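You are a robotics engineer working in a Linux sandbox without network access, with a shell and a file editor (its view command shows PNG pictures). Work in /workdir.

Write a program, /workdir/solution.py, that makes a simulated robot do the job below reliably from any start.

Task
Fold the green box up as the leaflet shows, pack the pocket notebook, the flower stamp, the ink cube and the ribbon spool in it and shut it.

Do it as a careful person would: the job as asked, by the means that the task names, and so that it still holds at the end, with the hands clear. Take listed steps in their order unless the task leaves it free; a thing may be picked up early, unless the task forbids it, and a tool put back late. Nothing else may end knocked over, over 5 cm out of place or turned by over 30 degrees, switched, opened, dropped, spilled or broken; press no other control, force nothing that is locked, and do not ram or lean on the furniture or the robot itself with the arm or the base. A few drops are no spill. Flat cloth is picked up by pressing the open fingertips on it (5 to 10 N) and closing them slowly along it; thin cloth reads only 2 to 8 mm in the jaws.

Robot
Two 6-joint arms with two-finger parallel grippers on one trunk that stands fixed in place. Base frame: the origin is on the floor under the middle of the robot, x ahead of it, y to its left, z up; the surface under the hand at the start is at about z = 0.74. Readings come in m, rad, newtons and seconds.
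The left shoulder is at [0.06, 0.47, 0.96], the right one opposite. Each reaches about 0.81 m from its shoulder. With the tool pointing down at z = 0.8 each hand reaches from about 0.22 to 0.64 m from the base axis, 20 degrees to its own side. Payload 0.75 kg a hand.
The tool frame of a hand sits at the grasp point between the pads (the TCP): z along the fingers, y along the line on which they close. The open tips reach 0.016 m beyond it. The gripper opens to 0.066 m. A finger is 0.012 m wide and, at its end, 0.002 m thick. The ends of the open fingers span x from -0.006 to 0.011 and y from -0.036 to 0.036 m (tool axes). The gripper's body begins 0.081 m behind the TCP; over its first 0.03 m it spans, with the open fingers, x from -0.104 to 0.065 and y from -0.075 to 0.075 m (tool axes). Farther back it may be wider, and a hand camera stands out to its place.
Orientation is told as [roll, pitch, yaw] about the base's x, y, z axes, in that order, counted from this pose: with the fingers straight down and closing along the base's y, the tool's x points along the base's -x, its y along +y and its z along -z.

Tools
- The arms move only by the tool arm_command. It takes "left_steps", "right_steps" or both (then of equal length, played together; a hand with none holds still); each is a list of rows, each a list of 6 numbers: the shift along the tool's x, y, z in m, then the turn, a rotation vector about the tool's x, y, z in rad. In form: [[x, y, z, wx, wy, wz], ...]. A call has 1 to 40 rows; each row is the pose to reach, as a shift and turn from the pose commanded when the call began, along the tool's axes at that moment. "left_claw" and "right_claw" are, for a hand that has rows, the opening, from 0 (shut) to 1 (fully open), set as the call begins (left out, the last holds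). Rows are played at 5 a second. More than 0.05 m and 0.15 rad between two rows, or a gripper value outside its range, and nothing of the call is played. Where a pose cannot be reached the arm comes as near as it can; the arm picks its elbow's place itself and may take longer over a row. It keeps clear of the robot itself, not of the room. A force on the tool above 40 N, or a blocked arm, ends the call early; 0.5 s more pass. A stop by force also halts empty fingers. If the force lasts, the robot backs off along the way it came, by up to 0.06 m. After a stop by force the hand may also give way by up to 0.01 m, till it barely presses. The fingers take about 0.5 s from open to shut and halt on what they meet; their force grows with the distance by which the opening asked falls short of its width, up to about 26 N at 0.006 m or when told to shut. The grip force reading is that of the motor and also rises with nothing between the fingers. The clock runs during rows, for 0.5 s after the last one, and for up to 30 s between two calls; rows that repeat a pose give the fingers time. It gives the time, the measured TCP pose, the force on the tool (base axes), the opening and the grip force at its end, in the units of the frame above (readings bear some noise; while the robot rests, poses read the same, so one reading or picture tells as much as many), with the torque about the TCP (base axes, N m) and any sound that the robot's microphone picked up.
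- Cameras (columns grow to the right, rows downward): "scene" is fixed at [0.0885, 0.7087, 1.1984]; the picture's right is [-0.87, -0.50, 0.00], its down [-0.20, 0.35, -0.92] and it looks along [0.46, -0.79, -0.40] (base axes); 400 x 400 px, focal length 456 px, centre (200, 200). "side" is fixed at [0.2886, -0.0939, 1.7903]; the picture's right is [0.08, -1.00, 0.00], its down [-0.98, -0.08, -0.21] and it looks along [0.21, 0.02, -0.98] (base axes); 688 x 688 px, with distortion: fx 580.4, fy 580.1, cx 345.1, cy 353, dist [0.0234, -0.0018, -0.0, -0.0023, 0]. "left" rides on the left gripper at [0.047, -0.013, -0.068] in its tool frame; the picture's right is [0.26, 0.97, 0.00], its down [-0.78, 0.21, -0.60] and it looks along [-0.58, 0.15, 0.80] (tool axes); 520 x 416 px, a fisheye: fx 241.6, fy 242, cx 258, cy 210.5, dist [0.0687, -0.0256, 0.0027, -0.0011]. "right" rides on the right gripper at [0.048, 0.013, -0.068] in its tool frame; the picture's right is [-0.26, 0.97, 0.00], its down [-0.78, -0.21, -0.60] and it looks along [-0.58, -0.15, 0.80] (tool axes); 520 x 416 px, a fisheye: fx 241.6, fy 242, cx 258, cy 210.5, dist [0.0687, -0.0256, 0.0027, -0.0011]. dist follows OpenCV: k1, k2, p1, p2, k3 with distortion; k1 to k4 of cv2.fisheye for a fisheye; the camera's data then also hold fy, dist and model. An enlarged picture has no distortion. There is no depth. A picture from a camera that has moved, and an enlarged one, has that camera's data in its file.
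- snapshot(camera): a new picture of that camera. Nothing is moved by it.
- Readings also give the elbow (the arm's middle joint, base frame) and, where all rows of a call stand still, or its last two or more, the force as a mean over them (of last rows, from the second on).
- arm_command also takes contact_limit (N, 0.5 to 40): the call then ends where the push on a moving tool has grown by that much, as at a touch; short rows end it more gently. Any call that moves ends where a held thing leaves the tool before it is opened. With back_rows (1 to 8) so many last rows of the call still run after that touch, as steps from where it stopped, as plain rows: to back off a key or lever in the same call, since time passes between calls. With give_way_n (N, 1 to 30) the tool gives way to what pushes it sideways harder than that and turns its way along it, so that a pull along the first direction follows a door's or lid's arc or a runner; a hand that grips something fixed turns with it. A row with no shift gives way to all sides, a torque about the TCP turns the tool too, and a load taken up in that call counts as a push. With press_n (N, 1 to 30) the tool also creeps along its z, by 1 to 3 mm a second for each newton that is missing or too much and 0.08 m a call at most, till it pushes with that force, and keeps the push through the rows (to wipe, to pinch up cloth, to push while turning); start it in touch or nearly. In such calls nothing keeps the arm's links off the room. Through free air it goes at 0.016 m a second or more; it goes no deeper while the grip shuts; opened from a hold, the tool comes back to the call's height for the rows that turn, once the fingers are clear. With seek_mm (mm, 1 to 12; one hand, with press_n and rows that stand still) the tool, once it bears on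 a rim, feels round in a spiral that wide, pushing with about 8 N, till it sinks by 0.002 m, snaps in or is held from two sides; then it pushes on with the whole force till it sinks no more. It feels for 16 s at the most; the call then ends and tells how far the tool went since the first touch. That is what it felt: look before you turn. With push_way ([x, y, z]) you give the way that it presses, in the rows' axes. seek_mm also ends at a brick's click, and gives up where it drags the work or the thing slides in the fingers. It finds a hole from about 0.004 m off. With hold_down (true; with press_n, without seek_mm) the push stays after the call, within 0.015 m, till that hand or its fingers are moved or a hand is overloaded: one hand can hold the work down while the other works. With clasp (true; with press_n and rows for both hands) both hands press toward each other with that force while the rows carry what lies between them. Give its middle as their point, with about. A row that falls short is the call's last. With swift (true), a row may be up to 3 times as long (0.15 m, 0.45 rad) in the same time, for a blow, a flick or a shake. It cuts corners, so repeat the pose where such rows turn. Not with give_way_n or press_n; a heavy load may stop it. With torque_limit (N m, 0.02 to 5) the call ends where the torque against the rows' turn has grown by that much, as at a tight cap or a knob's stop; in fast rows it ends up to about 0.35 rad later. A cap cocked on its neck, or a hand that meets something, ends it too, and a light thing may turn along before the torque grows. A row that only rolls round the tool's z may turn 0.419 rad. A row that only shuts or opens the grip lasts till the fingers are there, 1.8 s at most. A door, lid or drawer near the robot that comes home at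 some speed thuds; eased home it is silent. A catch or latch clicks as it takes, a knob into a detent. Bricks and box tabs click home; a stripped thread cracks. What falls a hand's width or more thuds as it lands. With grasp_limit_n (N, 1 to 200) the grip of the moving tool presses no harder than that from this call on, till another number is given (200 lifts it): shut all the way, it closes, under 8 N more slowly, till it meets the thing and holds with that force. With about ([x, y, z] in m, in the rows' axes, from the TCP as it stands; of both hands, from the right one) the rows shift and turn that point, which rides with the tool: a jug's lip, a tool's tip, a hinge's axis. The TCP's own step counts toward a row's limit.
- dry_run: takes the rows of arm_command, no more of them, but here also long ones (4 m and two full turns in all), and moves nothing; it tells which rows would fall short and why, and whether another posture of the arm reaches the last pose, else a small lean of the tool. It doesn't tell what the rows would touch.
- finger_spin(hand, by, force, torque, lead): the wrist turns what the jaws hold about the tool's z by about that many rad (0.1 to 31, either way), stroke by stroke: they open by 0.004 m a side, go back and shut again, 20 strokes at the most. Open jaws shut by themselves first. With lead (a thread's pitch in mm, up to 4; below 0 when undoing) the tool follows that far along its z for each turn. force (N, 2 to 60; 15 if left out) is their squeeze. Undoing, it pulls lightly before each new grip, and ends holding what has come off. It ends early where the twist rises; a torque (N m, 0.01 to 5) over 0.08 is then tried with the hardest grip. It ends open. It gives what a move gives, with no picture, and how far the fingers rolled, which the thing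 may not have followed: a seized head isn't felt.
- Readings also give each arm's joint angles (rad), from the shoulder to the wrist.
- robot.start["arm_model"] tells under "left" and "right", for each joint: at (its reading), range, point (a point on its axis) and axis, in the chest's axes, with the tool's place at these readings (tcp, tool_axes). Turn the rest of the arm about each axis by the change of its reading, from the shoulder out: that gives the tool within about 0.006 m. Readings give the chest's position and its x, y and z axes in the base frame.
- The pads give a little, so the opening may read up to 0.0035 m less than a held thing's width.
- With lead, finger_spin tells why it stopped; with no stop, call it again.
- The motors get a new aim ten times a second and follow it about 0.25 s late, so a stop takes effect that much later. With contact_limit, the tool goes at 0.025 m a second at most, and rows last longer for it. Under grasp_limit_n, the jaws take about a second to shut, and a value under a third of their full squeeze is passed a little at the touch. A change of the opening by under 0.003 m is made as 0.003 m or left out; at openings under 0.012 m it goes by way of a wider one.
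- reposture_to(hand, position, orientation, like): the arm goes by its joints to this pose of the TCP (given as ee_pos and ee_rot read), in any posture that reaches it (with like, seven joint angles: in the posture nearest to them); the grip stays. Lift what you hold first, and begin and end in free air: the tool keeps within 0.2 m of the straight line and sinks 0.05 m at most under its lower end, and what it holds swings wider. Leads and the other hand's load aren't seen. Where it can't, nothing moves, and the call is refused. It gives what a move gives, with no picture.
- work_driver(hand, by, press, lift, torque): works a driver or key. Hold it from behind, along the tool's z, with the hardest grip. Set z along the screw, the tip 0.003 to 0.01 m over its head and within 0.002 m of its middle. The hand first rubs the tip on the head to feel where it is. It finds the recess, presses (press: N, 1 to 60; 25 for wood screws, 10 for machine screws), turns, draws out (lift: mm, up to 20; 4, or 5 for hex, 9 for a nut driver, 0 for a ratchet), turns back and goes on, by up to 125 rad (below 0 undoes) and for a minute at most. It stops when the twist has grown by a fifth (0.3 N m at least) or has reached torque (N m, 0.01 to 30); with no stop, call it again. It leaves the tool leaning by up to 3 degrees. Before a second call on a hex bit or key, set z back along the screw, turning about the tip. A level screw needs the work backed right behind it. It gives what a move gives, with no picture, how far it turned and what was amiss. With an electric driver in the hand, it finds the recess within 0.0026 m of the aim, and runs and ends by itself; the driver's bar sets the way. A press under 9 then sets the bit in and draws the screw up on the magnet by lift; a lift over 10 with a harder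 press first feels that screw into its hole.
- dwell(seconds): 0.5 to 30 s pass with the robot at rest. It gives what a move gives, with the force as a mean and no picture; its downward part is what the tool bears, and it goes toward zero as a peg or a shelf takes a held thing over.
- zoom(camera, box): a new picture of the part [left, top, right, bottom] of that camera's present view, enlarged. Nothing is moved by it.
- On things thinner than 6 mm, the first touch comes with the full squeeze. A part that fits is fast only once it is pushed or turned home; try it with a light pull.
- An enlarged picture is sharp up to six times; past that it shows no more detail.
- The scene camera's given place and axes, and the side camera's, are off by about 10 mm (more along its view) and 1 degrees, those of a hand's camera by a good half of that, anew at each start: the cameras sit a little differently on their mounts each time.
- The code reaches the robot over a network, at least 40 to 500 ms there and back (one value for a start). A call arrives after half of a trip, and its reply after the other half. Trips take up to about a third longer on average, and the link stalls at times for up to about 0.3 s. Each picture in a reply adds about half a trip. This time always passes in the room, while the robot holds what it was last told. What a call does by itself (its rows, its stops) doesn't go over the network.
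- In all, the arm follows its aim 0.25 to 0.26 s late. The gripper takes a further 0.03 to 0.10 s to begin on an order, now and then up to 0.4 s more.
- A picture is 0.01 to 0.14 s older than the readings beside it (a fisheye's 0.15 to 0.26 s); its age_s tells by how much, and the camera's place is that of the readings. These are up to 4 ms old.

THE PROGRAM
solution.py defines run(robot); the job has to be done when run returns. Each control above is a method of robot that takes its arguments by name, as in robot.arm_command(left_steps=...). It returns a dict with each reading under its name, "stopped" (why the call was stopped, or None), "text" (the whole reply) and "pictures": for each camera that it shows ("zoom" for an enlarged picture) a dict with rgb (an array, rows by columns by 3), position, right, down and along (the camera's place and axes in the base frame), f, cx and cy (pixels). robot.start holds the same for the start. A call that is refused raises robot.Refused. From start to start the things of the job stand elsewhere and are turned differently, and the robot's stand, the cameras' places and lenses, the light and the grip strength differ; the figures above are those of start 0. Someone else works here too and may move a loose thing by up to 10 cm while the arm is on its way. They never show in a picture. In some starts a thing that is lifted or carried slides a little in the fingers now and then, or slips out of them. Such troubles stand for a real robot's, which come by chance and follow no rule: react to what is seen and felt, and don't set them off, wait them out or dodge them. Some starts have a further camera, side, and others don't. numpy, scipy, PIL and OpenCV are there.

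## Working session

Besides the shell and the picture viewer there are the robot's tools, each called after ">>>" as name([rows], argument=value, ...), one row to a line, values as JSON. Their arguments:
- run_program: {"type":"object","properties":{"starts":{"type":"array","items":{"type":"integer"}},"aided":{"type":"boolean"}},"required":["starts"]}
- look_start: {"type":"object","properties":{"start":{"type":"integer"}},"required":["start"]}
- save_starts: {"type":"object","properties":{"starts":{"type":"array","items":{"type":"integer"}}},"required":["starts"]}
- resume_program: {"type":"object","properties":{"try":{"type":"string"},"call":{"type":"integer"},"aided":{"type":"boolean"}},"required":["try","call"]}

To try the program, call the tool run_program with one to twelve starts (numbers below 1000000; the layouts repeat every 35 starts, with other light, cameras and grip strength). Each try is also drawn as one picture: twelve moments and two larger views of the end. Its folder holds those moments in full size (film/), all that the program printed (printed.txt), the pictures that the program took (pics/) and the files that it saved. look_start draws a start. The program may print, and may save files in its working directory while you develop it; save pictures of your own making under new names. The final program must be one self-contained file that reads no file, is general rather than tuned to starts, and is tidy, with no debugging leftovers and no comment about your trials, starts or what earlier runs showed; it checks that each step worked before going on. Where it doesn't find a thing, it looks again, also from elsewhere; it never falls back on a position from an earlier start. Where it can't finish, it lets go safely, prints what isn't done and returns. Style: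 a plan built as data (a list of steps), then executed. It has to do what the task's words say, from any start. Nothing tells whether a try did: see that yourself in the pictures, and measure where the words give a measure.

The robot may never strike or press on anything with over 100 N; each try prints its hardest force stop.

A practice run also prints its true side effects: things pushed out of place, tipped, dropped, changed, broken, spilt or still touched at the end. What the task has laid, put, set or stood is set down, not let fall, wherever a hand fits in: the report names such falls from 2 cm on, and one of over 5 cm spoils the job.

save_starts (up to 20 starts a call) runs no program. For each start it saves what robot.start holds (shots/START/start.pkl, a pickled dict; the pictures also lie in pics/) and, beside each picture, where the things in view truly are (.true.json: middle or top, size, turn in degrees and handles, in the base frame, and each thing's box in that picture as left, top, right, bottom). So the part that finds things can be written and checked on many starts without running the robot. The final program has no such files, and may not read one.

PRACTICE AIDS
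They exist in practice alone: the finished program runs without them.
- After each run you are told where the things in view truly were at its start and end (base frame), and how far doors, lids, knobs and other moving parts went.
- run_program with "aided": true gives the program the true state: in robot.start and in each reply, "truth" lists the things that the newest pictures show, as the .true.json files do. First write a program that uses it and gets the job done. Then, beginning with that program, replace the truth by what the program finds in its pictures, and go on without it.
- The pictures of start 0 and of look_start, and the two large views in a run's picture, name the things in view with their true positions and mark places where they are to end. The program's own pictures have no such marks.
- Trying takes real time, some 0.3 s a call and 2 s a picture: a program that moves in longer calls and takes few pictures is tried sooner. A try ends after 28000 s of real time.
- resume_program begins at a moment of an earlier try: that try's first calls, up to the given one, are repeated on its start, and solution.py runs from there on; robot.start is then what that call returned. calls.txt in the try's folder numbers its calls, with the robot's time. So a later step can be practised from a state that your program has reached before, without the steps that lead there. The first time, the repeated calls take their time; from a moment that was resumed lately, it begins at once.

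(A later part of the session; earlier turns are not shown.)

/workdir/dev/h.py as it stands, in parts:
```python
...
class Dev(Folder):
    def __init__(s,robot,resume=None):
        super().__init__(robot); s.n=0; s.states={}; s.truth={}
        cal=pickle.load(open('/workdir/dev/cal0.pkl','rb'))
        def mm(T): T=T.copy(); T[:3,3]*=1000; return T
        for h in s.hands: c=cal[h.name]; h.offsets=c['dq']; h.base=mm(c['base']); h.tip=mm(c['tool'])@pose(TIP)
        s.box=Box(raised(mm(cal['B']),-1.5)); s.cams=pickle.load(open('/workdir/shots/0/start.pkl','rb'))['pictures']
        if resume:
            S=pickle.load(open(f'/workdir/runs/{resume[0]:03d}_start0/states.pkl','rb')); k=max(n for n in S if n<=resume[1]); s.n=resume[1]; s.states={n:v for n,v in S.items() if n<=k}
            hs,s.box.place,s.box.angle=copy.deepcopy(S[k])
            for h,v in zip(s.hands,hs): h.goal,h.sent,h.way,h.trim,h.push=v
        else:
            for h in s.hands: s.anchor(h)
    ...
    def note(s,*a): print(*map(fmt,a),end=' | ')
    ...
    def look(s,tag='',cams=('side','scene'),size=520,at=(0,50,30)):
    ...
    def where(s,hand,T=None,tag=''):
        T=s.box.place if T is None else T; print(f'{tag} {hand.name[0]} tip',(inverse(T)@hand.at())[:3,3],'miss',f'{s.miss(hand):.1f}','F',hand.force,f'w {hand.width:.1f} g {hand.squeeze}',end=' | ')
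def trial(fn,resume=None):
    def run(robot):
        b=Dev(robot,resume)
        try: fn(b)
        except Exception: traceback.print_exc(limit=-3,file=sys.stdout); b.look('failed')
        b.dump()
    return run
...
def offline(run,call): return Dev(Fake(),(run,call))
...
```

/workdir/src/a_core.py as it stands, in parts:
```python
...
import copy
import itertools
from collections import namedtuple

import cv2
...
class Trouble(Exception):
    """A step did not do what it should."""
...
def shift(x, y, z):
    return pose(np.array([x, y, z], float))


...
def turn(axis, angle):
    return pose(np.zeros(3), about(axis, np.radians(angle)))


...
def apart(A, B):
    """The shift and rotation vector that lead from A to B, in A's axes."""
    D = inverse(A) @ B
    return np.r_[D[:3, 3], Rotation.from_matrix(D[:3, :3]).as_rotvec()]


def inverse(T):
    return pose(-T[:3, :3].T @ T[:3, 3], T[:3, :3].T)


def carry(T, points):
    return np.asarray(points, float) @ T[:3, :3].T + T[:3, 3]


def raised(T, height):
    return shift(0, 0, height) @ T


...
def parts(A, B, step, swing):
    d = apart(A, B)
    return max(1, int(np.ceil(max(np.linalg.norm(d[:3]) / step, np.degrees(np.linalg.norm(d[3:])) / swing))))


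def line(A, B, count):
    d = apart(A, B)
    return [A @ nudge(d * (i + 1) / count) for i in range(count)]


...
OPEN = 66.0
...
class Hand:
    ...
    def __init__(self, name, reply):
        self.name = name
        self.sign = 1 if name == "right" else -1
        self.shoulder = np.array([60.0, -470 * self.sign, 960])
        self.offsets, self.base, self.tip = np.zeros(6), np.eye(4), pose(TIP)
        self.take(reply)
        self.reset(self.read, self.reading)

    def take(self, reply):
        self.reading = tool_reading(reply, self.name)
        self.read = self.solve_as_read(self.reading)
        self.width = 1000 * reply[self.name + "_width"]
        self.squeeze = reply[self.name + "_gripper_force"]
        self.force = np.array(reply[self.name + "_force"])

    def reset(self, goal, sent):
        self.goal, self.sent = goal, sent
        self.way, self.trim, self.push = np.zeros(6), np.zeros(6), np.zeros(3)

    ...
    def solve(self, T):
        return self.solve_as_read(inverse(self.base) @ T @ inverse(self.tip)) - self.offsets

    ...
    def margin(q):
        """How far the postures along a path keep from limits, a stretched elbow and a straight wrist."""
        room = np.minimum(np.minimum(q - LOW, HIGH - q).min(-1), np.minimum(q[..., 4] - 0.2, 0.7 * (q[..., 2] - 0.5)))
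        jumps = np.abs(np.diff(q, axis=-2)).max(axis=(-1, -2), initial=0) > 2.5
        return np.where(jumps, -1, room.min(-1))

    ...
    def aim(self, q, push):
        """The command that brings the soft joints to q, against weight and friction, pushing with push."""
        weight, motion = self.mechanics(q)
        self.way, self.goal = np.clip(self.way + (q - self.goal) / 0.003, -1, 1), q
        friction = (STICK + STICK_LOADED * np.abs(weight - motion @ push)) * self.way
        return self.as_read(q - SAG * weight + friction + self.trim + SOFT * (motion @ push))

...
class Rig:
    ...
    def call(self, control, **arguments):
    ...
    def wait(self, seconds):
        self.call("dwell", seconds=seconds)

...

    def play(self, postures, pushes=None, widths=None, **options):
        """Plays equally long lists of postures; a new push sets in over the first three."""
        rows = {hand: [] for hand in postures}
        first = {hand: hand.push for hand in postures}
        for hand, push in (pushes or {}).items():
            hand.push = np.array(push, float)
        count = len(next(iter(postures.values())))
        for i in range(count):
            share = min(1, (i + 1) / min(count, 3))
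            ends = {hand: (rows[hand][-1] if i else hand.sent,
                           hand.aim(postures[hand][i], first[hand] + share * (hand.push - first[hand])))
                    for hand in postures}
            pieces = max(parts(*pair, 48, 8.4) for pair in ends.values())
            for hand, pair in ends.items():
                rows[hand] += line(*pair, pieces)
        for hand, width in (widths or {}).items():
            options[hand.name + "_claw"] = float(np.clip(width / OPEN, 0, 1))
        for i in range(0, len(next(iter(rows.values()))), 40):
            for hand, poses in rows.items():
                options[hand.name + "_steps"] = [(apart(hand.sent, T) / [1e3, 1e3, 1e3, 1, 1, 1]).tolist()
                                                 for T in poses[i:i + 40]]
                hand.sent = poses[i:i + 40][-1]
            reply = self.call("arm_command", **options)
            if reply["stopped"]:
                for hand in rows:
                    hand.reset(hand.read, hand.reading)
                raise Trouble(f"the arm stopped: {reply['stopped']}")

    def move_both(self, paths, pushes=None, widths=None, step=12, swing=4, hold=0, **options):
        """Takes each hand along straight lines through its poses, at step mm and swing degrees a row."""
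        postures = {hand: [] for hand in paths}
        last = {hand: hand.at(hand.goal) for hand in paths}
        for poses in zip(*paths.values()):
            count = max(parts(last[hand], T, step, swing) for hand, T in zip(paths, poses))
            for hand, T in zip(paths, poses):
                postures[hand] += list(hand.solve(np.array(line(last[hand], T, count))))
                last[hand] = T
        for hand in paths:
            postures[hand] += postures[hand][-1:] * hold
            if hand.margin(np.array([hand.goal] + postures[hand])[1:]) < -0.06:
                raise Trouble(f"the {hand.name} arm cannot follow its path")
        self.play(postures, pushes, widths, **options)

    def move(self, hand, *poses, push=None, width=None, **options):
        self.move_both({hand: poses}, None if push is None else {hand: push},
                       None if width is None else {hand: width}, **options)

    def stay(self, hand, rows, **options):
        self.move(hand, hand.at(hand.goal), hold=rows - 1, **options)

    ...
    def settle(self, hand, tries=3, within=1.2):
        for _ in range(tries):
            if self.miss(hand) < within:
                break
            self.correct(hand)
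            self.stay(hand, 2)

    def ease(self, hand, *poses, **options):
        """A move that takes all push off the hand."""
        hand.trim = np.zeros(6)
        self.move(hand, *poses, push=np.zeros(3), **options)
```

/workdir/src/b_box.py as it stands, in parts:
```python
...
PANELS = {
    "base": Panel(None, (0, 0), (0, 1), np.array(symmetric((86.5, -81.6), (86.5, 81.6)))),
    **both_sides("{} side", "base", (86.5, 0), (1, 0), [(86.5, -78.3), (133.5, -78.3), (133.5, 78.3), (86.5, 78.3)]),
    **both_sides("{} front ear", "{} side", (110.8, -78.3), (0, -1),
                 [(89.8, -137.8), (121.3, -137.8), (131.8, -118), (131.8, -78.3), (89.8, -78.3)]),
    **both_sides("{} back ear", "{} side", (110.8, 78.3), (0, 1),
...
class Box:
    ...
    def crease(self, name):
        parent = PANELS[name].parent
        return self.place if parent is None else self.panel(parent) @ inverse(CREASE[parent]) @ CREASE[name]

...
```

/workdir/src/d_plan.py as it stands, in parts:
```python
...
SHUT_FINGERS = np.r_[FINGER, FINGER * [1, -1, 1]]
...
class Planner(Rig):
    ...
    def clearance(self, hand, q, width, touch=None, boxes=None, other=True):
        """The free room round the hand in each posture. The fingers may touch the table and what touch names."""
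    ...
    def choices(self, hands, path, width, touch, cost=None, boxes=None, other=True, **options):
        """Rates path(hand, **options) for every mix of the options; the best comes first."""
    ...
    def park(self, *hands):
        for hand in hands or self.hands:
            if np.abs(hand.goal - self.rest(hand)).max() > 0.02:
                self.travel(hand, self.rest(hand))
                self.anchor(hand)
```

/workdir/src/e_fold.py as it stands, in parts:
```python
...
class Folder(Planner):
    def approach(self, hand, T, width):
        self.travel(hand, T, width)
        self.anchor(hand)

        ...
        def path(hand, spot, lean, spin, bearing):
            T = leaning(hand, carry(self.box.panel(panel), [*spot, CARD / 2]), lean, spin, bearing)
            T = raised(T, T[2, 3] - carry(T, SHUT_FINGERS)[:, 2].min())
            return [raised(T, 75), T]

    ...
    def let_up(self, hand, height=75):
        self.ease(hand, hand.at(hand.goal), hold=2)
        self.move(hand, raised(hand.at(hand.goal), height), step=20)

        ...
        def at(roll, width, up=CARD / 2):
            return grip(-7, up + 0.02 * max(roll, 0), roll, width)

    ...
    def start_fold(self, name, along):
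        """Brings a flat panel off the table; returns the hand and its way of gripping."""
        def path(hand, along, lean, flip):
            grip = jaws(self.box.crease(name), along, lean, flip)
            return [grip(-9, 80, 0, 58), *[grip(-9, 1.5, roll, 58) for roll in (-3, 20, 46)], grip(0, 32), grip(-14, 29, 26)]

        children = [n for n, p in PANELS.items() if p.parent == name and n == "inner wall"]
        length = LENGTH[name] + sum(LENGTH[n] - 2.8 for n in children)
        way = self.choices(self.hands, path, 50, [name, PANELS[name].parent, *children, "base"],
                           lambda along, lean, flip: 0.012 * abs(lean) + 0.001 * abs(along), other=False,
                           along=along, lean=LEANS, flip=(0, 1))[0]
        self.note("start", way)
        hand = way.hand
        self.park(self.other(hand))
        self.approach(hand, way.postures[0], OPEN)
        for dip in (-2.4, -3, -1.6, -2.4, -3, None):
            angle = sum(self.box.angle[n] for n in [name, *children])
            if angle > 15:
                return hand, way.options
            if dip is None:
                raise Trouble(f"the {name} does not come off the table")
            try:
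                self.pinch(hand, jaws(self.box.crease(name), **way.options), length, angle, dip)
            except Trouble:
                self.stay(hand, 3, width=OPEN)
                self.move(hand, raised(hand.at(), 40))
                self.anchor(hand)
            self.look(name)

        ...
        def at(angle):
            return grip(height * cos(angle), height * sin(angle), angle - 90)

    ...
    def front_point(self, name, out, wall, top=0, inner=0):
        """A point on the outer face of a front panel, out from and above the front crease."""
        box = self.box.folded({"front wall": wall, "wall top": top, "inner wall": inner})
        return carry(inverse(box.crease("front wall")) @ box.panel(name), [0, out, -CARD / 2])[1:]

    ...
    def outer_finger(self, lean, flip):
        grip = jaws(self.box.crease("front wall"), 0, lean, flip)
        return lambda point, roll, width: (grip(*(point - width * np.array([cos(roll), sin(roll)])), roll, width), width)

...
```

```bash
cd /workdir; cat > solution.py <<'E'
import sys
sys.path.insert(0,'/workdir/dev')
from h import *
def go(b):
    hand=b.right; at=b.outer_finger(8,0); C=b.box.crease("front wall"); inward=-C[:3,1]
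    def rep(tag):
        T=inverse(C)@hand.at(); G=inverse(C)@hand.at(hand.goal); w=hand.width
        print(tag,'O',carry(T,[0,-w/2,0])[1:],'I',carry(T,[0,w/2,0])[1:],'miss',T[:3,3]-G[:3,3],'F',C[:3,:3].T@hand.force,f'w{w:.1f} g{hand.squeeze}',end='')
        b.look('',('side',))
    hand.trim=np.zeros(6)
    K=[at(np.array([1.5,30]),-56,w) for w in (66,60,54)]
    for way, top, height in ((160, 8, 30),(180, 12, 30),(200, 16, 29),(215, 18, 27),(230,18,24), (245, 25, 21), (255, 50, 19)):
        back = b.front_point("front wall", height, 90)
        span = back - b.front_point("inner wall", 33, 90, top, way - 90 - top)
        K.append(at(back, np.degrees(np.arctan2(span[1], span[0])), np.hypot(*span)))
    K.append(at(b.front_point("front wall", 17, 90), 0, 9.6))
    for (T,_),(_,w) in zip(K[1:],K):
        b.move(hand,T,width=w,step=4,swing=3,hold=1,grasp_limit_n=200); rep(f'{w:.0f}')
    b.stay(hand,4,width=0); rep('shut')
    b.look('sq',('scene','left','right'))
    b.stay(hand,5,push=3*inward-14*Z); rep('down')
    b.wait(3); rep('w')
    b.ease(hand, hand.at(hand.goal), width=30, hold=3); rep('open')
run=trial(go,(51,317))
E
```

```text
(no output)
```

>>> resume_program(try="051_start0", call=317, aided=true)

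```text
start 0: the program ran to its end; ended at 572 s after 17 calls; force stops 0; side effects: kit box is still touched; kit box front is still touched; kit box inner is still touched; picture: runs/053_start0/film.png
truly, at the start (base frame, m): green box middle [0.487, -0.109, 0.741], turned -1.0 degrees; pocket notebook middle [0.627, 0.297, 0.748], turned -35.0 degrees; green box inside top [0.487, -0.107, 0.743], turned -1.0 degrees; flower stamp middle [0.43, 0.277, 0.75], turned 10.0 degrees; ink cube middle [0.37, -0.438, 0.75], turned -88.0 degrees; ribbon spool middle [0.558, -0.429, 0.749], turned -169.0 degrees; green box left front ear middle [0.376, -0.215, 0.741], turned to -0.0 degrees (shut 90.0, open 0.0); green box left side middle [0.377, -0.108, 0.741], turned to 0.0 degrees (shut 90.0, open 0.0); green box front wall middle [0.486, -0.214, 0.741], turned to -0.0 degrees (shut 90.0, open 0.0); green box wall top middle [0.486, -0.241, 0.741], turned to -0.0 degrees (shut 90.0, open 0.0); green box inner wall middle [0.485, -0.268, 0.741], turned to 0.0 degrees (shut 90.0, open 0.0); green box left lid wing middle [0.39, 0.101, 0.741], turned to 0.0 degrees (shut 90.0, open 0.0); green box left back ear middle [0.379, -0.003, 0.741], turned to 0.0 degrees (shut 90.0, open 0.0); green box back wall middle [0.489, -0.004, 0.741], turned to -0.0 degrees (shut 90.0, open 0.0); green box right front ear middle [0.596, -0.218, 0.741], turned to -0.0 degrees (shut 90.0, open 0.0); green box lid middle [0.49, 0.096, 0.741], turned to 0.0 degrees (shut 90.0, open 0.0)
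truly, at the end (base frame, m): green box middle [0.38, -0.096, 0.742], turned 0.0 degrees; pocket notebook middle [0.627, 0.297, 0.748], turned -35.0 degrees; green box inside top [0.38, -0.094, 0.743], turned 0.0 degrees; flower stamp middle [0.43, 0.277, 0.75], turned 10.0 degrees; ink cube middle [0.37, -0.438, 0.75], turned -88.0 degrees; ribbon spool middle [0.558, -0.429, 0.749], turned -169.0 degrees; green box wall top middle [0.38, -0.176, 0.792], turned to 14.5 degrees (shut 90.0, open 0.0); green box inner wall middle [0.38, -0.16, 0.778], turned to 122.1 degrees (shut 90.0, open 0.0); green box front wall middle [0.38, -0.177, 0.765], turned to 89.9 degrees (shut 90.0, open 0.0); green box back wall middle [0.38, 0.01, 0.742], turned to 0.1 degrees (shut 90.0, open 0.0); green box right back ear middle [0.441, -0.015, 0.766], turned to 84.7 degrees (shut 90.0, open 0.0); green box left back ear middle [0.318, -0.015, 0.766], turned to 84.4 degrees (shut 90.0, open 0.0); green box left front ear middle [0.321, -0.174, 0.767], turned to 89.6 degrees (shut 90.0, open 0.0); green box right side middle [0.468, -0.096, 0.765], turned to 86.6 degrees (shut 90.0, open 0.0); green box left side middle [0.292, -0.095, 0.765], turned to 86.9 degrees (shut 90.0, open 0.0); green box lid middle [0.38, 0.11, 0.742], turned to -0.1 degrees (shut 90.0, open 0.0)
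truly, parts that move: green box left front ear turns from 90 (shut) to 0 (open) degrees: -0 at the start, -0 to 90.2 on the way, 89.6 at the end; green box left side turns from 90 (shut) to 0 (open) degrees: 0 at the start, 0 to 87 on the way, 86.9 at the end; green box front wall turns from 90 (shut) to 0 (open) degrees: -0 at the start, -0 to 90.5 on the way, 89.9 at the end; green box wall top turns from 90 (shut) to 0 (open) degrees: -0 at the start, -0 to 14.5 on the way, 14.5 at the end; green box inner wall turns from 90 (shut) to 0 (open) degrees: 0 at the start, 0 to 122.1 on the way, 122.1 at the end; green box left lid wing turns from 90 (shut) to 0 (open) degrees: 0 at the start, 0 to 0 on the way, 0 at the end; green box left back ear turns from 90 (shut) to 0 (open) degrees: 0 at the start, 0 to 84.4 on the way, 84.4 at the end; green box back wall turns from 90 (shut) to 0 (open) degrees: -0 at the start, -0 to 0.2 on the way, 0.1 at the end
66 O [ 2.2 29.6] I [-34.5  84.4] miss [ 1.1 -1.5  1.8] F [ 0.8  3.1 -6.7] w66.0 g0.0
 [319]  [377.6 -96.6] -1.1 tilt 0 wt=7 iw=60 fw=88 rbe=85 lbe=84 rfe=89 lfe=89 rs=87 ls=87
60 O [ 1.1 29.4] I [-32.3  79.5] miss [ 1.7 -2.5  1.7] F [2.6 3.5 4.1] w60.2 g0.7
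 [321]  [377.6 -96.6] -1.1 tilt 0 wt=7 iw=60 fw=90 rbe=85 lbe=84 rfe=90 lfe=90 rs=87 ls=87
54 O [ 1.4 29.7] I [-34.9  70.2] miss [ 1.6 -2.3  1.4] F [ 1.3  3.2 -7. ] w54.4 g0.2
 [323]  [377.6 -96.6] -1.1 tilt 0 wt=7 iw=60 fw=89 rbe=85 rfe=90 lbe=84 lfe=90 rs=87 ls=87
49 O [ 0.6 31.8] I [-39.   60.2] miss [ 1.2 -3.1  3. ] F [ 1.8  3.1 -4. ] w48.8 g0.2
 [325]  [377.9 -96.4] -0.8 tilt 0 wt=10 iw=72 fw=90 rbe=85 rfe=90 lbe=84 lfe=90 rs=87 ls=87
44 O [ 1.  31.6] I [-39.5  48.9] miss [-0.1 -3.6  3.4] F [5.8 6.7 4.7] w44.0 g0.6
 [327]  [378.2 -96.2] -0.8 tilt 0 wt=12 iw=87 fw=90 rbe=85 rfe=90 lbe=84 lfe=90 rs=87 ls=87
38 O [ 0.5 30.2] I [-34.9  40.3] miss [-1.  -3.2  3.3] F [5.9 8.1 5.2] w36.8 g1.4
 [329]  [378.2 -96.2] -0.8 tilt 0 wt=14 iw=100 fw=90 rbe=85 rfe=90 lbe=84 lfe=90 rs=87 ls=87
33 O [ 0.  28.1] I [-32.1  34.7] miss [-2.  -4.7  4.3] F [1.  3.7 7.6] w32.8 g3.5
 [331]  [378.5 -95.9] -0.5 tilt 0 wt=14 iw=111 fw=90 rfe=90 rbe=85 lbe=84 lfe=90 rs=87 ls=87

  TEXT 332 ['stopped in row 2 (right hand): the held thing left the tool; the commanded pose is now the measured one']
Traceback (most recent call last):
  File "a_core.py", line 289, in move_both
  File "/workdir/dev/h.py", line 32, in play
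    def play(s,*a,**k): super().play(*a,**k); s.keep()
                        ~~~~~~~~~~~~^^^^^^^^
  File "a_core.py", line 274, in play
h.Trouble: the arm stopped: stopped in row 2 (right hand): the held thing left the tool; the commanded pose is now the measured one

 [334] failed [379.4 -95.5] -0.3 tilt 0 wt=14 iw=120 fw=90 rfe=90 rbe=85 lbe=84 lfe=90 rs=87 ls=87
```

```bash
cd /workdir; python3 - <<'E'
s=open('src/a_core.py').read()
a=s.index('    def play(self'); b=s.index('    def move_both')
new='''    def play(self, postures, pushes=None, widths=None, **options):
        """Plays equally long lists of postures; a new push sets in over the first three."""
        first = {hand: hand.push for hand in postures}
        for hand, push in (pushes or {}).items():
            hand.push = np.array(push, float)
        for hand, width in (widths or {}).items():
            options[hand.name + "_claw"] = float(np.clip(width / OPEN, 0, 1))
        count = len(next(iter(postures.values())))
        shares = np.minimum(1, np.arange(1, count + 1) / min(count, 3))
        rows = [{hand: hand.aim(postures[hand][i], first[hand] + share * (hand.push - first[hand])) for hand in postures}
                for i, share in enumerate(shares)]
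        for _ in range(count + 4):
            rows = self.send(self.subdivide(rows), options)
            if not rows:
                return
        raise Trouble("the arm keeps stopping")

    @staticmethod
    def subdivide(rows):
        fine = [{hand: hand.sent for hand in rows[0]}]
        for row in rows:
            pieces = max(parts(fine[-1][hand], T, 48, 8.4) for hand, T in row.items())
            fine += [dict(zip(row, poses)) for poses in zip(*[line(fine[-1][hand], T, pieces) for hand, T in row.items()])]
        return fine[1:]

    def send(self, rows, options):
        """Plays as many rows as one call takes and returns those still to play."""
        steps = {hand.name + "_steps": [(apart(hand.sent, row[hand]) / [1e3, 1e3, 1e3, 1, 1, 1]).tolist()
                                        for row in rows[:40]] for hand in rows[0]}
        stopped = self.call("arm_command", **steps, **options)["stopped"]
        for hand, T in rows[:40][-1].items():
            hand.sent = hand.reading if stopped else T
        if not stopped:
            return rows[40:]
        row = re.search(r"row (\\d+)", stopped)
        if row and "left the tool" in stopped and not any(hand.load for hand in rows[0]):
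            return rows[min(int(row[1]), len(rows)) - 1:]
        for hand in rows[0]:
            hand.reset(hand.read, hand.reading)
        raise Trouble(f"the arm {stopped}")

'''
s=s[:a]+new+s[b:]
s=s.replace("import itertools\n","import itertools\nimport re\n").replace("        self.take(reply)\n        self.reset(self.read","        self.load = None\n        self.take(reply)\n        self.reset(self.read")
open('src/a_core.py','w').write(s)
E
```

```text
(no output)
```

>>> resume_program(try="051_start0", call=317, aided=true)

```text
start 0: the program ran to its end; ended at 587 s after 32 calls; force stops 0; side effects: kit box is still touched; kit box inner is still touched; picture: runs/054_start0/film.png
truly, at the start (base frame, m): green box middle [0.487, -0.109, 0.741], turned -1.0 degrees; pocket notebook middle [0.627, 0.297, 0.748], turned -35.0 degrees; green box inside top [0.487, -0.107, 0.743], turned -1.0 degrees; flower stamp middle [0.43, 0.277, 0.75], turned 10.0 degrees; ink cube middle [0.37, -0.438, 0.75], turned -88.0 degrees; ribbon spool middle [0.558, -0.429, 0.749], turned -169.0 degrees; green box left front ear middle [0.376, -0.215, 0.741], turned to -0.0 degrees (shut 90.0, open 0.0); green box left side middle [0.377, -0.108, 0.741], turned to 0.0 degrees (shut 90.0, open 0.0); green box front wall middle [0.486, -0.214, 0.741], turned to -0.0 degrees (shut 90.0, open 0.0); green box wall top middle [0.486, -0.241, 0.741], turned to -0.0 degrees (shut 90.0, open 0.0); green box inner wall middle [0.485, -0.268, 0.741], turned to 0.0 degrees (shut 90.0, open 0.0); green box left lid wing middle [0.39, 0.101, 0.741], turned to 0.0 degrees (shut 90.0, open 0.0); green box left back ear middle [0.379, -0.003, 0.741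], turned to 0.0 degrees (shut 90.0, open 0.0); green box back wall middle [0.489, -0.004, 0.741], turned to -0.0 degrees (shut 90.0, open 0.0); green box right front ear middle [0.596, -0.218, 0.741], turned to -0.0 degrees (shut 90.0, open 0.0); green box lid middle [0.49, 0.096, 0.741], turned to 0.0 degrees (shut 90.0, open 0.0)
truly, at the end (base frame, m): green box middle [0.379, -0.096, 0.742], turned 0.0 degrees; pocket notebook middle [0.627, 0.297, 0.748], turned -35.0 degrees; green box inside top [0.379, -0.095, 0.743], turned 0.0 degrees; flower stamp middle [0.43, 0.277, 0.75], turned 10.0 degrees; ink cube middle [0.37, -0.438, 0.75], turned -88.0 degrees; ribbon spool middle [0.558, -0.429, 0.749], turned -169.0 degrees; green box inner wall middle [0.379, -0.163, 0.775], turned to 106.6 degrees (shut 90.0, open 0.0); green box wall top middle [0.379, -0.178, 0.791], turned to 41.4 degrees (shut 90.0, open 0.0); green box front wall middle [0.379, -0.179, 0.765], turned to 87.3 degrees (shut 90.0, open 0.0); green box back wall middle [0.38, 0.009, 0.742], turned to -0.0 degrees (shut 90.0, open 0.0); green box right back ear middle [0.441, -0.016, 0.766], turned to 84.7 degrees (shut 90.0, open 0.0); green box left front ear middle [0.321, -0.175, 0.766], turned to 89.4 degrees (shut 90.0, open 0.0); green box left back ear middle [0.319, -0.015, 0.766], turned to 84.4 degrees (shut 90.0, open 0.0); green box right side middle [0.467, -0.097, 0.765], turned to 88.3 degrees (shut 90.0, open 0.0); green box left side middle [0.292, -0.096, 0.765], turned to 88.4 degrees (shut 90.0, open 0.0); green box lid middle [0.381, 0.109, 0.741], turned to 0.0 degrees (shut 90.0, open 0.0)
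truly, parts that move: green box left front ear turns from 90 (shut) to 0 (open) degrees: -0 at the start, -0 to 90 on the way, 89.4 at the end; green box left side turns from 90 (shut) to 0 (open) degrees: 0 at the start, 0 to 88.4 on the way, 88.4 at the end; green box front wall turns from 90 (shut) to 0 (open) degrees: -0 at the start, -0 to 90.6 on the way, 87.3 at the end; green box wall top turns from 90 (shut) to 0 (open) degrees: -0 at the start, -0 to 58.2 on the way, 41.4 at the end; green box inner wall turns from 90 (shut) to 0 (open) degrees: 0 at the start, 0 to 129 on the way, 106.6 at the end; green box left lid wing turns from 90 (shut) to 0 (open) degrees: 0 at the start, 0 to 0 on the way, 0 at the end; green box left back ear turns from 90 (shut) to 0 (open) degrees: 0 at the start, 0 to 84.4 on the way, 84.4 at the end; green box back wall turns from 90 (shut) to 0 (open) degrees: -0 at the start, -0.1 to 0.2 on the way, -0 at the end
0 O [ 1.1 29.5] I [-32.4  79.5] miss [ 1.5 -2.6  1.7] F [2.1 3.3 4.1] w60.2 g0.7
 [321]  [377.6 -96.5] -1.1 tilt 0 wt=7 iw=60 fw=90 rbe=85 lbe=84 rfe=90 lfe=90 rs=87 ls=87
54 O [ 1.5 29.9] I [-34.7  70.5] miss [ 1.3 -2.2  1.6] F [ 1.2  3.3 -7. ] w54.4 g0.4
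 [323]  [377.6 -96.6] -1.1 tilt 0 wt=7 iw=60 fw=89 rbe=85 rfe=90 lbe=84 lfe=90 rs=87 ls=87
49 O [ 0.8 31.8] I [-39.  60.] miss [ 1.2 -3.1  2.9] F [ 3.4  3.1 -3.9] w48.8 g0.3
 [325]  [377.9 -96.4] -0.8 tilt 0 wt=10 iw=73 fw=90 rbe=85 rfe=90 lbe=84 lfe=90 rs=87 ls=87
44 O [ 1.  31.6] I [-39.4  48.8] miss [-0.8 -3.5  3.3] F [6.3 6.6 4. ] w44.0 g0.6
 [327]  [377.9 -96.2] -0.7 tilt 0 wt=12 iw=87 fw=90 rbe=85 rfe=90 lbe=84 lfe=90 rs=87 ls=87
38 O [ 0.5 30.1] I [-34.9  40.3] miss [-1.5 -3.2  3.3] F [5.7 8.5 6.1] w36.8 g1.4
 [329]  [378.2 -96.2] -0.8 tilt 0 wt=14 iw=100 fw=90 rbe=85 rfe=90 lbe=84 lfe=90 rs=87 ls=87
33 O [ 0.2 27.9] I [-31.9  34.3] miss [-2.1 -4.5  4. ] F [2.9 6.  6.5] w32.8 g4.1
 [331]  [378.2 -96.2] -0.8 tilt 0 wt=14 iw=111 fw=90 rfe=90 rbe=85 lbe=84 lfe=90 rs=87 ls=87
26 O [-0.4 25.9] I [-25.5  29.8] miss [-3.4 -4.8  4.8] F [3.6 6.9 6.1] w25.4 g4.3
 [333]  [379.3 -95.6] -0.2 tilt 0 wt=14 iw=125 fw=90 rfe=90 rbe=85 lbe=84 lfe=90 rs=87 ls=87

  TEXT 334 ['stopped in row 3 (right hand): the held thing left the tool; the commanded pose is now the measured one']
20 O [-0.7 26. ] I [-22.1  27.3] miss [-3.5 -4.6  6.6] F [3.4 6.6 1.1] w21.4 g5.0
 [336]  [379.4 -95. ] -0.3 tilt 0 wt=19 iw=129 fw=90 rfe=90 rbe=85 lbe=84 lfe=90 rs=87 ls=87
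17 O [-2.5 26.2] I [-20.9  26.8] miss [-4.3 -8.4  8.8] F [6.3 7.3 2.7] w18.4 g6.6
 [338]  [379.9 -93.8] 0.0 tilt 0 wt=25 iw=129 fw=90 rfe=90 rbe=85 lfe=90 lbe=84 rs=88 ls=88
shut O [-4.6 26.2] I [-18.4  26.5] miss [-4.4 -8.2  8.7] F [5.2 9.1 2.8] w13.8 g19.5
 [340]  [380.1 -91.8] -0.0 tilt 0 wt=36 iw=127 fw=90 rfe=90 rbe=85 lfe=90 lbe=84 rs=88 ls=88

 [343] sq [380.1 -91.2] -0.0 tilt 0 wt=37 iw=127 fw=90 rfe=90 rbe=85 lfe=90 lbe=84 rs=88 ls=88
down O [-5.3 24.6] I [-15.3  24.9] miss [-4.5 -7.   7.1] F [0.2 1.3 8.4] w10.0 g25.4
 [345]  [380.2 -90.8] -0.0 tilt 0 wt=49 iw=125 fw=91 rfe=90 rbe=85 lfe=90 lbe=84 rs=88 ls=88
w O [-5.1 23.5] I [-13.1  23.6] miss [-4.4 -5.8  5.9] F [-1.4  0.6  7.6] w8.0 g25.9
 [347]  [380.2 -90.9] -0.0 tilt 0 wt=58 iw=121 fw=91 rfe=90 rbe=85 lfe=90 lbe=84 rs=88 ls=88
open O [ 4.9 21.7] I [-25.3  22.3] miss [-1.7 -6.9  4.3] F [-0.6 -1.3 -0.4] w30.2 g0.4
 [349]  [379.4 -96.4] -0.3 tilt 0 iw=107 wt=41 fw=87 rfe=89 rbe=85 lfe=89 lbe=84 rs=88 ls=88
```

```bash
cd /workdir; cat > solution.py <<'E'
import sys
sys.path.insert(0,'/workdir/dev')
from h import *
def go(b):
    hand=b.right; at=b.outer_finger(8,0); C=b.box.crease("front wall"); inward=-C[:3,1]
    def rep(tag):
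        T=inverse(C)@hand.at(); G=inverse(C)@hand.at(hand.goal); w=hand.width
        print(tag,'O',carry(T,[0,-w/2,0])[1:],'I',carry(T,[0,w/2,0])[1:],'miss',T[:3,3]-G[:3,3],'F',C[:3,:3].T@hand.force,f'w{w:.1f} g{hand.squeeze}',end='')
        b.look('',('side',))
    b.wait(8); rep('8s')
    for i in range(3):
        b.stay(hand,3,width=13,push=-6*Z); rep('open')
        b.stay(hand,3,width=0,push=-14*Z); b.wait(3); rep('shut')
    b.ease(hand, hand.at(hand.goal), width=30, hold=3); rep('open')
run=trial(go,(54,347))
E
```

```text
(no output)
```

>>> resume_program(try="054_start0", call=347, aided=true)

```text
start 0: the program ran to its end; ended at 615 s after 19 calls; force stops 0; side effects: kit box is still touched; kit box front is still touched; kit box inner is still touched; picture: runs/055_start0/film.png
truly, at the start (base frame, m): green box middle [0.487, -0.109, 0.741], turned -1.0 degrees; pocket notebook middle [0.627, 0.297, 0.748], turned -35.0 degrees; green box inside top [0.487, -0.107, 0.743], turned -1.0 degrees; flower stamp middle [0.43, 0.277, 0.75], turned 10.0 degrees; ink cube middle [0.37, -0.438, 0.75], turned -88.0 degrees; ribbon spool middle [0.558, -0.429, 0.749], turned -169.0 degrees; green box left front ear middle [0.376, -0.215, 0.741], turned to -0.0 degrees (shut 90.0, open 0.0); green box left side middle [0.377, -0.108, 0.741], turned to 0.0 degrees (shut 90.0, open 0.0); green box front wall middle [0.486, -0.214, 0.741], turned to -0.0 degrees (shut 90.0, open 0.0); green box wall top middle [0.486, -0.241, 0.741], turned to -0.0 degrees (shut 90.0, open 0.0); green box inner wall middle [0.485, -0.268, 0.741], turned to 0.0 degrees (shut 90.0, open 0.0); green box left lid wing middle [0.39, 0.101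, 0.741], turned to 0.0 degrees (shut 90.0, open 0.0); green box left back ear middle [0.379, -0.003, 0.741], turned to 0.0 degrees (shut 90.0, open 0.0); green box back wall middle [0.489, -0.004, 0.741], turned to -0.0 degrees (shut 90.0, open 0.0); green box right front ear middle [0.596, -0.218, 0.741], turned to -0.0 degrees (shut 90.0, open 0.0); green box lid middle [0.49, 0.096, 0.741], turned to 0.0 degrees (shut 90.0, open 0.0)
truly, at the end (base frame, m): green box middle [0.378, -0.104, 0.741], turned -1.0 degrees; pocket notebook middle [0.627, 0.297, 0.748], turned -35.0 degrees; green box inside top [0.378, -0.102, 0.743], turned -1.0 degrees; flower stamp middle [0.43, 0.277, 0.75], turned 10.0 degrees; ink cube middle [0.37, -0.438, 0.75], turned -88.0 degrees; ribbon spool middle [0.558, -0.429, 0.749], turned -169.0 degrees; green box inner wall middle [0.378, -0.17, 0.775], turned to 104.0 degrees (shut 90.0, open 0.0); green box front wall middle [0.377, -0.187, 0.765], turned to 86.9 degrees (shut 90.0, open 0.0); green box wall top middle [0.377, -0.186, 0.791], turned to 44.2 degrees (shut 90.0, open 0.0); green box back wall middle [0.379, 0.001, 0.741], turned to 0.0 degrees (shut 90.0, open 0.0); green box right back ear middle [0.439, -0.024, 0.765], turned to 84.6 degrees (shut 90.0, open 0.0); green box left front ear middle [0.32, -0.182, 0.766], turned to 89.4 degrees (shut 90.0, open 0.0); green box left back ear middle [0.318, -0.023, 0.765], turned to 84.4 degrees (shut 90.0, open 0.0); green box right side middle [0.465, -0.105, 0.765], turned to 88.9 degrees (shut 90.0, open 0.0); green box left side middle [0.291, -0.103, 0.765], turned to 88.9 degrees (shut 90.0, open 0.0); green box lid middle [0.38, 0.101, 0.741], turned to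 -0.0 degrees (shut 90.0, open 0.0)
truly, parts that move: green box left front ear turns from 90 (shut) to 0 (open) degrees: -0 at the start, -0 to 90 on the way, 89.4 at the end; green box left side turns from 90 (shut) to 0 (open) degrees: 0 at the start, 0 to 88.9 on the way, 88.9 at the end; green box front wall turns from 90 (shut) to 0 (open) degrees: -0 at the start, -0 to 90.6 on the way, 86.9 at the end; green box wall top turns from 90 (shut) to 0 (open) degrees: -0 at the start, -0 to 59 on the way, 44.2 at the end; green box inner wall turns from 90 (shut) to 0 (open) degrees: 0 at the start, 0 to 129 on the way, 104 at the end; green box left lid wing turns from 90 (shut) to 0 (open) degrees: 0 at the start, 0 to 0 on the way, 0 at the end; green box left back ear turns from 90 (shut) to 0 (open) degrees: 0 at the start, 0 to 84.4 on the way, 84.4 at the end; green box back wall turns from 90 (shut) to 0 (open) degrees: -0 at the start, -0.3 to 0.2 on the way, 0 at the end
8s O [ 0.7 23.6] I [-7.3 23.7] miss [-4.2 -5.8  6. ] F [-2.5  1.2  8.8] w8.0 g26.0
 [349]  [380.3 -90.9] -0.1 tilt 0 wt=59 iw=120 fw=91 rfe=90 rbe=85 lfe=90 lbe=84 rs=88 ls=88
open O [ 3.  21.2] I [-9.4 21.4] miss [-2.  -5.7  3.6] F [-2.1 -2.8  1.9] w12.4 g3.2
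 [351]  [378.5 -92.6] -0.3 tilt 0 iw=122 wt=50 fw=90 rfe=90 rbe=85 lfe=90 lbe=84 rs=88 ls=88
shut O [ 2.4 20.1] I [-5.6 20.2] miss [-1.7 -4.1  2.4] F [-0.7 -1.5  5.1] w8.0 g25.0
 [354]  [378.7 -92.6] -0.4 tilt 0 iw=121 wt=59 fw=91 rfe=90 rbe=85 lfe=90 lbe=84 rs=88 ls=89
open O [ 7.2 18.8] I [-5.6 18.8] miss [-0.3 -1.7  1.1] F [-0.2 -0.4  0.5] w12.8 g2.4
 [356]  [377.7 -96.9] -0.5 tilt 0 iw=121 fw=90 wt=50 rfe=90 rbe=85 lfe=90 lbe=84 rs=88 ls=89
shut O [ 5.7 18.4] I [-2.3 18.4] miss [-0.8 -0.8  0.8] F [-3.  -2.1  4.4] w8.0 g25.0
 [359]  [378.  -95.9] -0.6 tilt 0 iw=121 fw=91 wt=59 rfe=90 rbe=85 lfe=90 lbe=84 rs=89 ls=89
open O [ 7.8 18.4] I [-4.6 18.4] miss [-0.3 -0.9  0.7] F [ 2.7  4.8 -0.2] w12.4 g3.5
 [361]  [377.7 -97.8] -0.5 tilt 0 iw=122 fw=90 wt=50 rfe=90 rbe=85 lfe=90 lbe=84 rs=89 ls=89
shut O [ 6.5 17.5] I [-1.5 17.5] miss [-0.2 -0.  -0.2] F [-1.6 -0.6  5.1] w8.0 g25.3
 [364]  [377.8 -96.8] -0.6 tilt 0 iw=121 fw=91 wt=59 rfe=90 rbe=85 lfe=90 lbe=84 rs=89 ls=89
open O [16.2 18.4] I [-14.2  18.5] miss [-1.  -1.5  0.8] F [1.5 0.1 0.4] w30.4 g0.3
 [366]  [ 378. -104.] -0.6 tilt 0 iw=104 fw=87 wt=44 rfe=89 rbe=85 lfe=89 lbe=84 rs=89 ls=89
```

```bash
cd /workdir; cat > solution.py <<'E'
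import sys
sys.path.insert(0,'/workdir/dev')
from h import *
def go(b):
    hand=b.right; L=b.left
    b.let_up(L); b.park(L)
    b.stay(hand,2,grasp_limit_n=14,width=0)
    b.move(hand,shift(0,110,0)@hand.at(hand.goal),push=-3*Z,step=8); b.settle(hand)
    b.look('moved')
    C=b.box.crease("front wall")
    def path(hand,along,tilt,lean,flip):
        T=C@shift(along,-5.5,53)@turn(1,tilt)@turn(0,lean)@turn(0,180)@turn(2,90+180*flip)
        return [raised(T,60),T]
    ch=b.choices([L],path,0,list(PANELS),lambda along,tilt,lean,flip:0.005*abs(tilt)+0.03*abs(lean),along=(-72,-60,60,72),tilt=(-40,-30,-20,20,30,40),lean=(0,-5,-10,-15),flip=(0,1))
    b.note(*ch[:3])
    up,T=path(L,**ch[0].options)
    b.approach(L,up,0); b.move(L,raised(T,5)); b.settle(L); b.look('above',('scene','left','right'))
    b.move(L,T,step=2,push=-3*Z)
    for f in (10,18,26,32,38):
        b.stay(L,4,push=-f*Z); b.where(L,C); b.look(f,('side','scene'))
    b.look('',('left','right'))
    b.let_up(L); b.ease(hand, hand.at(hand.goal), width=30, hold=3); b.let_up(hand); b.look('free')
run=trial(go,(54,347))
E
```

```text
(no output)
```

>>> resume_program(try="054_start0", call=347, aided=true)

```text
start 0: the program ran to its end; ended at 601 s after 13 calls; force stops 0; side effects: kit box front is still touched; kit box inner is still touched; picture: runs/056_start0/film.png
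truly, at the start (base frame, m): green box middle [0.487, -0.109, 0.741], turned -1.0 degrees; pocket notebook middle [0.627, 0.297, 0.748], turned -35.0 degrees; green box inside top [0.487, -0.107, 0.743], turned -1.0 degrees; flower stamp middle [0.43, 0.277, 0.75], turned 10.0 degrees; ink cube middle [0.37, -0.438, 0.75], turned -88.0 degrees; ribbon spool middle [0.558, -0.429, 0.749], turned -169.0 degrees; green box left front ear middle [0.376, -0.215, 0.741], turned to -0.0 degrees (shut 90.0, open 0.0); green box left side middle [0.377, -0.108, 0.741], turned to 0.0 degrees (shut 90.0, open 0.0); green box front wall middle [0.486, -0.214, 0.741], turned to -0.0 degrees (shut 90.0, open 0.0); green box wall top middle [0.486, -0.241, 0.741], turned to -0.0 degrees (shut 90.0, open 0.0); green box inner wall middle [0.485, -0.268, 0.741], turned to 0.0 degrees (shut 90.0, open 0.0); green box left lid wing middle [0.39, 0.101, 0.741], turned to 0.0 degrees (shut 90.0, open 0.0); green box left back ear middle [0.379, -0.003, 0.741], turned to 0.0 degrees (shut 90.0, open 0.0); green box back wall middle [0.489, -0.004, 0.741], turned to -0.0 degrees (shut 90.0, open 0.0); green box right front ear middle [0.596, -0.218, 0.741], turned to -0.0 degrees (shut 90.0, open 0.0); green box lid middle [0.49, 0.096, 0.741], turned to 0.0 degrees (shut 90.0, open 0.0)
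truly, at the end (base frame, m): green box middle [0.38, 0.015, 0.741], turned -1.0 degrees; pocket notebook middle [0.627, 0.297, 0.748], turned -35.0 degrees; green box inside top [0.38, 0.016, 0.743], turned -1.0 degrees; flower stamp middle [0.435, 0.352, 0.75], turned -1.0 degrees; ink cube middle [0.37, -0.438, 0.75], turned -88.0 degrees; ribbon spool middle [0.558, -0.429, 0.749], turned -169.0 degrees; green box wall top middle [0.379, -0.063, 0.79], turned to 60.2 degrees (shut 90.0, open 0.0); green box inner wall middle [0.379, -0.061, 0.769], turned to 119.2 degrees (shut 90.0, open 0.0); green box front wall middle [0.379, -0.067, 0.765], turned to 90.5 degrees (shut 90.0, open 0.0); green box left front ear middle [0.321, -0.063, 0.766], turned to 90.0 degrees (shut 90.0, open 0.0); green box right side middle [0.468, 0.013, 0.765], turned to 88.4 degrees (shut 90.0, open 0.0); green box left side middle [0.293, 0.016, 0.765], turned to 88.5 degrees (shut 90.0, open 0.0); green box right back ear middle [0.443, 0.094, 0.766], turned to 84.7 degrees (shut 90.0, open 0.0); green box left back ear middle [0.321, 0.097, 0.766], turned to 84.4 degrees (shut 90.0, open 0.0); green box back wall middle [0.382, 0.12, 0.742], turned to 0.0 degrees (shut 90.0, open 0.0); green box lid middle [0.384, 0.22, 0.742], turned to -0.0 degrees (shut 90.0, open 0.0)
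truly, parts that move: green box left front ear turns from 90 (shut) to 0 (open) degrees: -0 at the start, -0 to 90 on the way, 90 at the end; green box left side turns from 90 (shut) to 0 (open) degrees: 0 at the start, 0 to 88.5 on the way, 88.5 at the end; green box front wall turns from 90 (shut) to 0 (open) degrees: -0 at the start, -0 to 90.6 on the way, 90.5 at the end; green box wall top turns from 90 (shut) to 0 (open) degrees: -0 at the start, -0 to 60.2 on the way, 60.2 at the end; green box inner wall turns from 90 (shut) to 0 (open) degrees: 0 at the start, 0 to 121.1 on the way, 119.2 at the end; green box left lid wing turns from 90 (shut) to 0 (open) degrees: 0 at the start, 0 to 0 on the way, 0 at the end; green box left back ear turns from 90 (shut) to 0 (open) degrees: 0 at the start, 0 to 84.4 on the way, 84.4 at the end; green box back wall turns from 90 (shut) to 0 (open) degrees: -0 at the start, -1 to -0 on the way, 0 at the end

 [358] moved [380.4  14.5] -1.1 tilt 0 wt=60 iw=119 fw=90 lfe=90 rs=88 ls=88 rbe=85 lbe=84 rfe=90
Traceback (most recent call last):
  File "/workdir/dev/h.py", line 59, in run
    try: fn(b)
         ~~^^^
  File "solution.py", line 14, in go
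    ch=b.choices([L],path,0,list(PANELS),lambda along,tilt,lean,flip:0.005*abs(tilt)+0.03*abs(lean),along=(-72,-60,60,72),tilt=(-40,-30,-20,20,30,40),lean=(0,-5,-10,-15),flip=(0,1))
  File "d_plan.py", line 96, in choices
h.Trouble: no posture reaches the work

 [360] failed [380.4  14.5] -1.1 tilt 0 wt=60 iw=119 fw=90 lfe=90 rs=88 ls=88 rbe=85 lbe=84
```

```bash
cd /workdir; cat > /tmp/t.py <<'E'
import sys
sys.path.insert(0,'/workdir/dev')
from h import *
b=offline(56,358); L=b.left; C=b.box.crease("front wall")
def path(hand,along,tilt,lean,flip):
    T=C@shift(along,-5.5,53)@turn(1,tilt)@turn(0,lean)@turn(0,180)@turn(2,90+180*flip)
    return [raised(T,60),T]
print(C[:3,:3],b.right.at(b.right.goal))
for along,tilt,lean,flip in itertools.product((-72,72),(-30,30),(0,15,-15),(0,1)):
    q=L.solve(np.array(path(L,along,tilt,lean,flip))); print(along,tilt,lean,flip,'m %.2f'%L.margin(q),b.clearance(L,q,0,list(PANELS),None,False),b.clearance(L,q,0,list(PANELS),None,True),q[1], path(L,along,tilt,lean,flip)[1][:3,2])
E
python3 /tmp/t.py
```

```text
[[-1. -0.  0.]
 [ 0. -1.  0.]
 [ 0.  0.  1.]] [[ -1.    0.    0.1 380.9]
 [  0.    1.   -0.  -65. ]
 [ -0.1  -0.   -1.  759.1]
 [  0.    0.    0.    1. ]]
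-72 -30 0 0 m -0.21 [91.7 42.1] [-16.5 -51. ] [ 0.8  1.3  0.2  0.5  1.9 -0.6] [-0.5  0.  -0.9]
-72 -30 0 1 m -0.21 [92.3 42.6] [ -5.6 -12.2] [0.8 1.3 0.2 0.5 1.9 2.5] [-0.5  0.  -0.9]
-72 -30 15 0 m -0.21 [94.  44.4] [ -3.  -40.9] [ 0.8  1.3  0.2  0.6  1.7 -0.6] [-0.5 -0.2 -0.8]
-72 -30 15 1 m -0.21 [96.4 43.1] [ -0.9 -28.3] [0.7 1.4 0.2 0.6 1.7 2.5] [-0.5 -0.2 -0.8]
-72 -30 -15 0 m -0.21 [83.9 36.6] [-37.9 -28.9] [ 0.9  1.4  0.2  0.3  2.1 -0.7] [-0.5  0.3 -0.8]
-72 -30 -15 1 m -0.21 [85.2 37.8] [ -0.6 -12.1] [0.9 1.4 0.2 0.3 2.1 2.5] [-0.5  0.3 -0.8]
-72 30 0 0 m -0.07 [101.   41.3] [-47.7 -70.5] [ 1.1  1.2  0.5 -0.4  1.2 -0.3] [ 0.5 -0.  -0.9]
-72 30 0 1 m 0.04 [101.   41.3] [-47. -69.] [ 1.1  1.1  0.6 -0.4  1.1  2.8] [ 0.5 -0.  -0.9]
-72 30 15 0 m 0.31 [101.   45.7] [-32.9 -36.6] [ 1.   0.9  1.1 -0.4  0.6 -0.3] [ 0.5 -0.3 -0.8]
-72 30 15 1 m 0.21 [101.   42.4] [-33.2 -39.7] [ 1.   0.9  1.1 -0.4  0.6  2.8] [ 0.5 -0.3 -0.8]
-72 30 -15 0 m -0.21 [96.1 41.1] [-58.8 -58.5] [ 1.1  1.4  0.2 -0.5  1.6 -0.4] [ 0.5  0.2 -0.8]
-72 30 -15 1 m -0.21 [90.8 34.8] [-58.6 -56.7] [ 1.1  1.3  0.2 -0.5  1.6  2.8] [ 0.5  0.2 -0.8]
72 -30 0 0 m -0.21 [101.8  47.3] [-49.3 -41.6] [ 1.   1.3  0.2  0.5  1.8 -0.5] [-0.5  0.  -0.9]
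72 -30 0 1 m -0.21 [98.  40.6] [-48.5 -42.8] [1.  1.3 0.2 0.5 1.8 2.7] [-0.5  0.  -0.9]
72 -30 15 0 m 0.09 [101.   45.7] [-38.6 -37.2] [ 0.9  1.1  0.7  0.6  1.4 -0.6] [-0.5 -0.2 -0.8]
72 -30 15 1 m 0.16 [101.   42.4] [-37.7 -39.2] [0.9 1.1 0.8 0.6 1.4 2.5] [-0.5 -0.2 -0.8]
72 -30 -15 0 m -0.21 [99.6 50.6] [-46.  -63.3] [ 1.   1.4  0.2  0.4  2.  -0.5] [-0.5  0.3 -0.8]
72 -30 -15 1 m -0.21 [89.8 37. ] [-44.4 -59.8] [1.  1.3 0.2 0.4 2.  2.7] [-0.5  0.3 -0.8]
72 30 0 0 m 0.34 [61.4  6.8] [-15.7 -13.3] [ 1.3  0.9  1.1 -0.5  1.   0. ] [ 0.5 -0.  -0.9]
72 30 0 1 m -1.00 [61.4  6.6] [-22.  -15.6] [ 1.3  0.9  1.2 -0.5  1.  -3.1] [ 0.5 -0.  -0.9]
72 30 15 0 m 0.41 [57.4  5.7] [ -5.7 -17.3] [ 1.3  0.7  1.4 -0.6  0.6  0.2] [ 0.5 -0.3 -0.8]
72 30 15 1 m -0.03 [60.5  6.5] [-12.9 -17.1] [ 1.3  0.7  1.5 -0.6  0.6 -3. ] [ 0.5 -0.3 -0.8]
72 30 -15 0 m -0.08 [60.3  6. ] [-27.8  -5.2] [ 1.3  1.2  0.5 -0.5  1.5 -0.1] [ 0.5  0.2 -0.8]
72 30 -15 1 m -0.02 [57.   4.6] [-31.8  -9.5] [ 1.3  1.1  0.6 -0.5  1.5  3.1] [ 0.5  0.2 -0.8]
```

```bash
cd /workdir; cat > solution.py <<'E'
import sys
sys.path.insert(0,'/workdir/dev')
from h import *
def go(b):
    hand=b.right; L=b.left
    C=b.box.crease("front wall")
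    def path(hand,along,tilt,lean,flip):
        T=C@shift(along,-5,52.5)@turn(0,lean)@turn(1,tilt)@turn(0,180)@turn(2,180*flip)
        T=raised(T,T[2,3]-carry(T,SHUT_FINGERS)[:,2].min())
        return [raised(T,50),T]
    ch=b.choices([L],path,0,list(PANELS),lambda along,tilt,lean,flip:0.01*abs(tilt)+0.01*abs(lean),along=(-72,-60,60,72),tilt=(-20,-10,0,10,20),lean=(20,30,40,50,60),flip=(0,1))
    b.note(*ch[:3])
    up,T=path(L,**ch[0].options)
    b.approach(L,up,0); b.move(L,raised(T,5)); b.settle(L); b.look('above',('scene','left','right'))
    b.move(L,T,step=2,push=-3*Z)
    for f in (10,18,26,32,38):
        b.stay(L,4,push=-f*Z); b.where(L,C); b.look(f,('side','scene'))
    b.look('',('left','right'))
    b.let_up(L); b.ease(hand, hand.at(hand.goal), width=30, hold=3); b.let_up(hand); b.look('free')
run=trial(go,(56,358))
E
```

```text
(no output)
```

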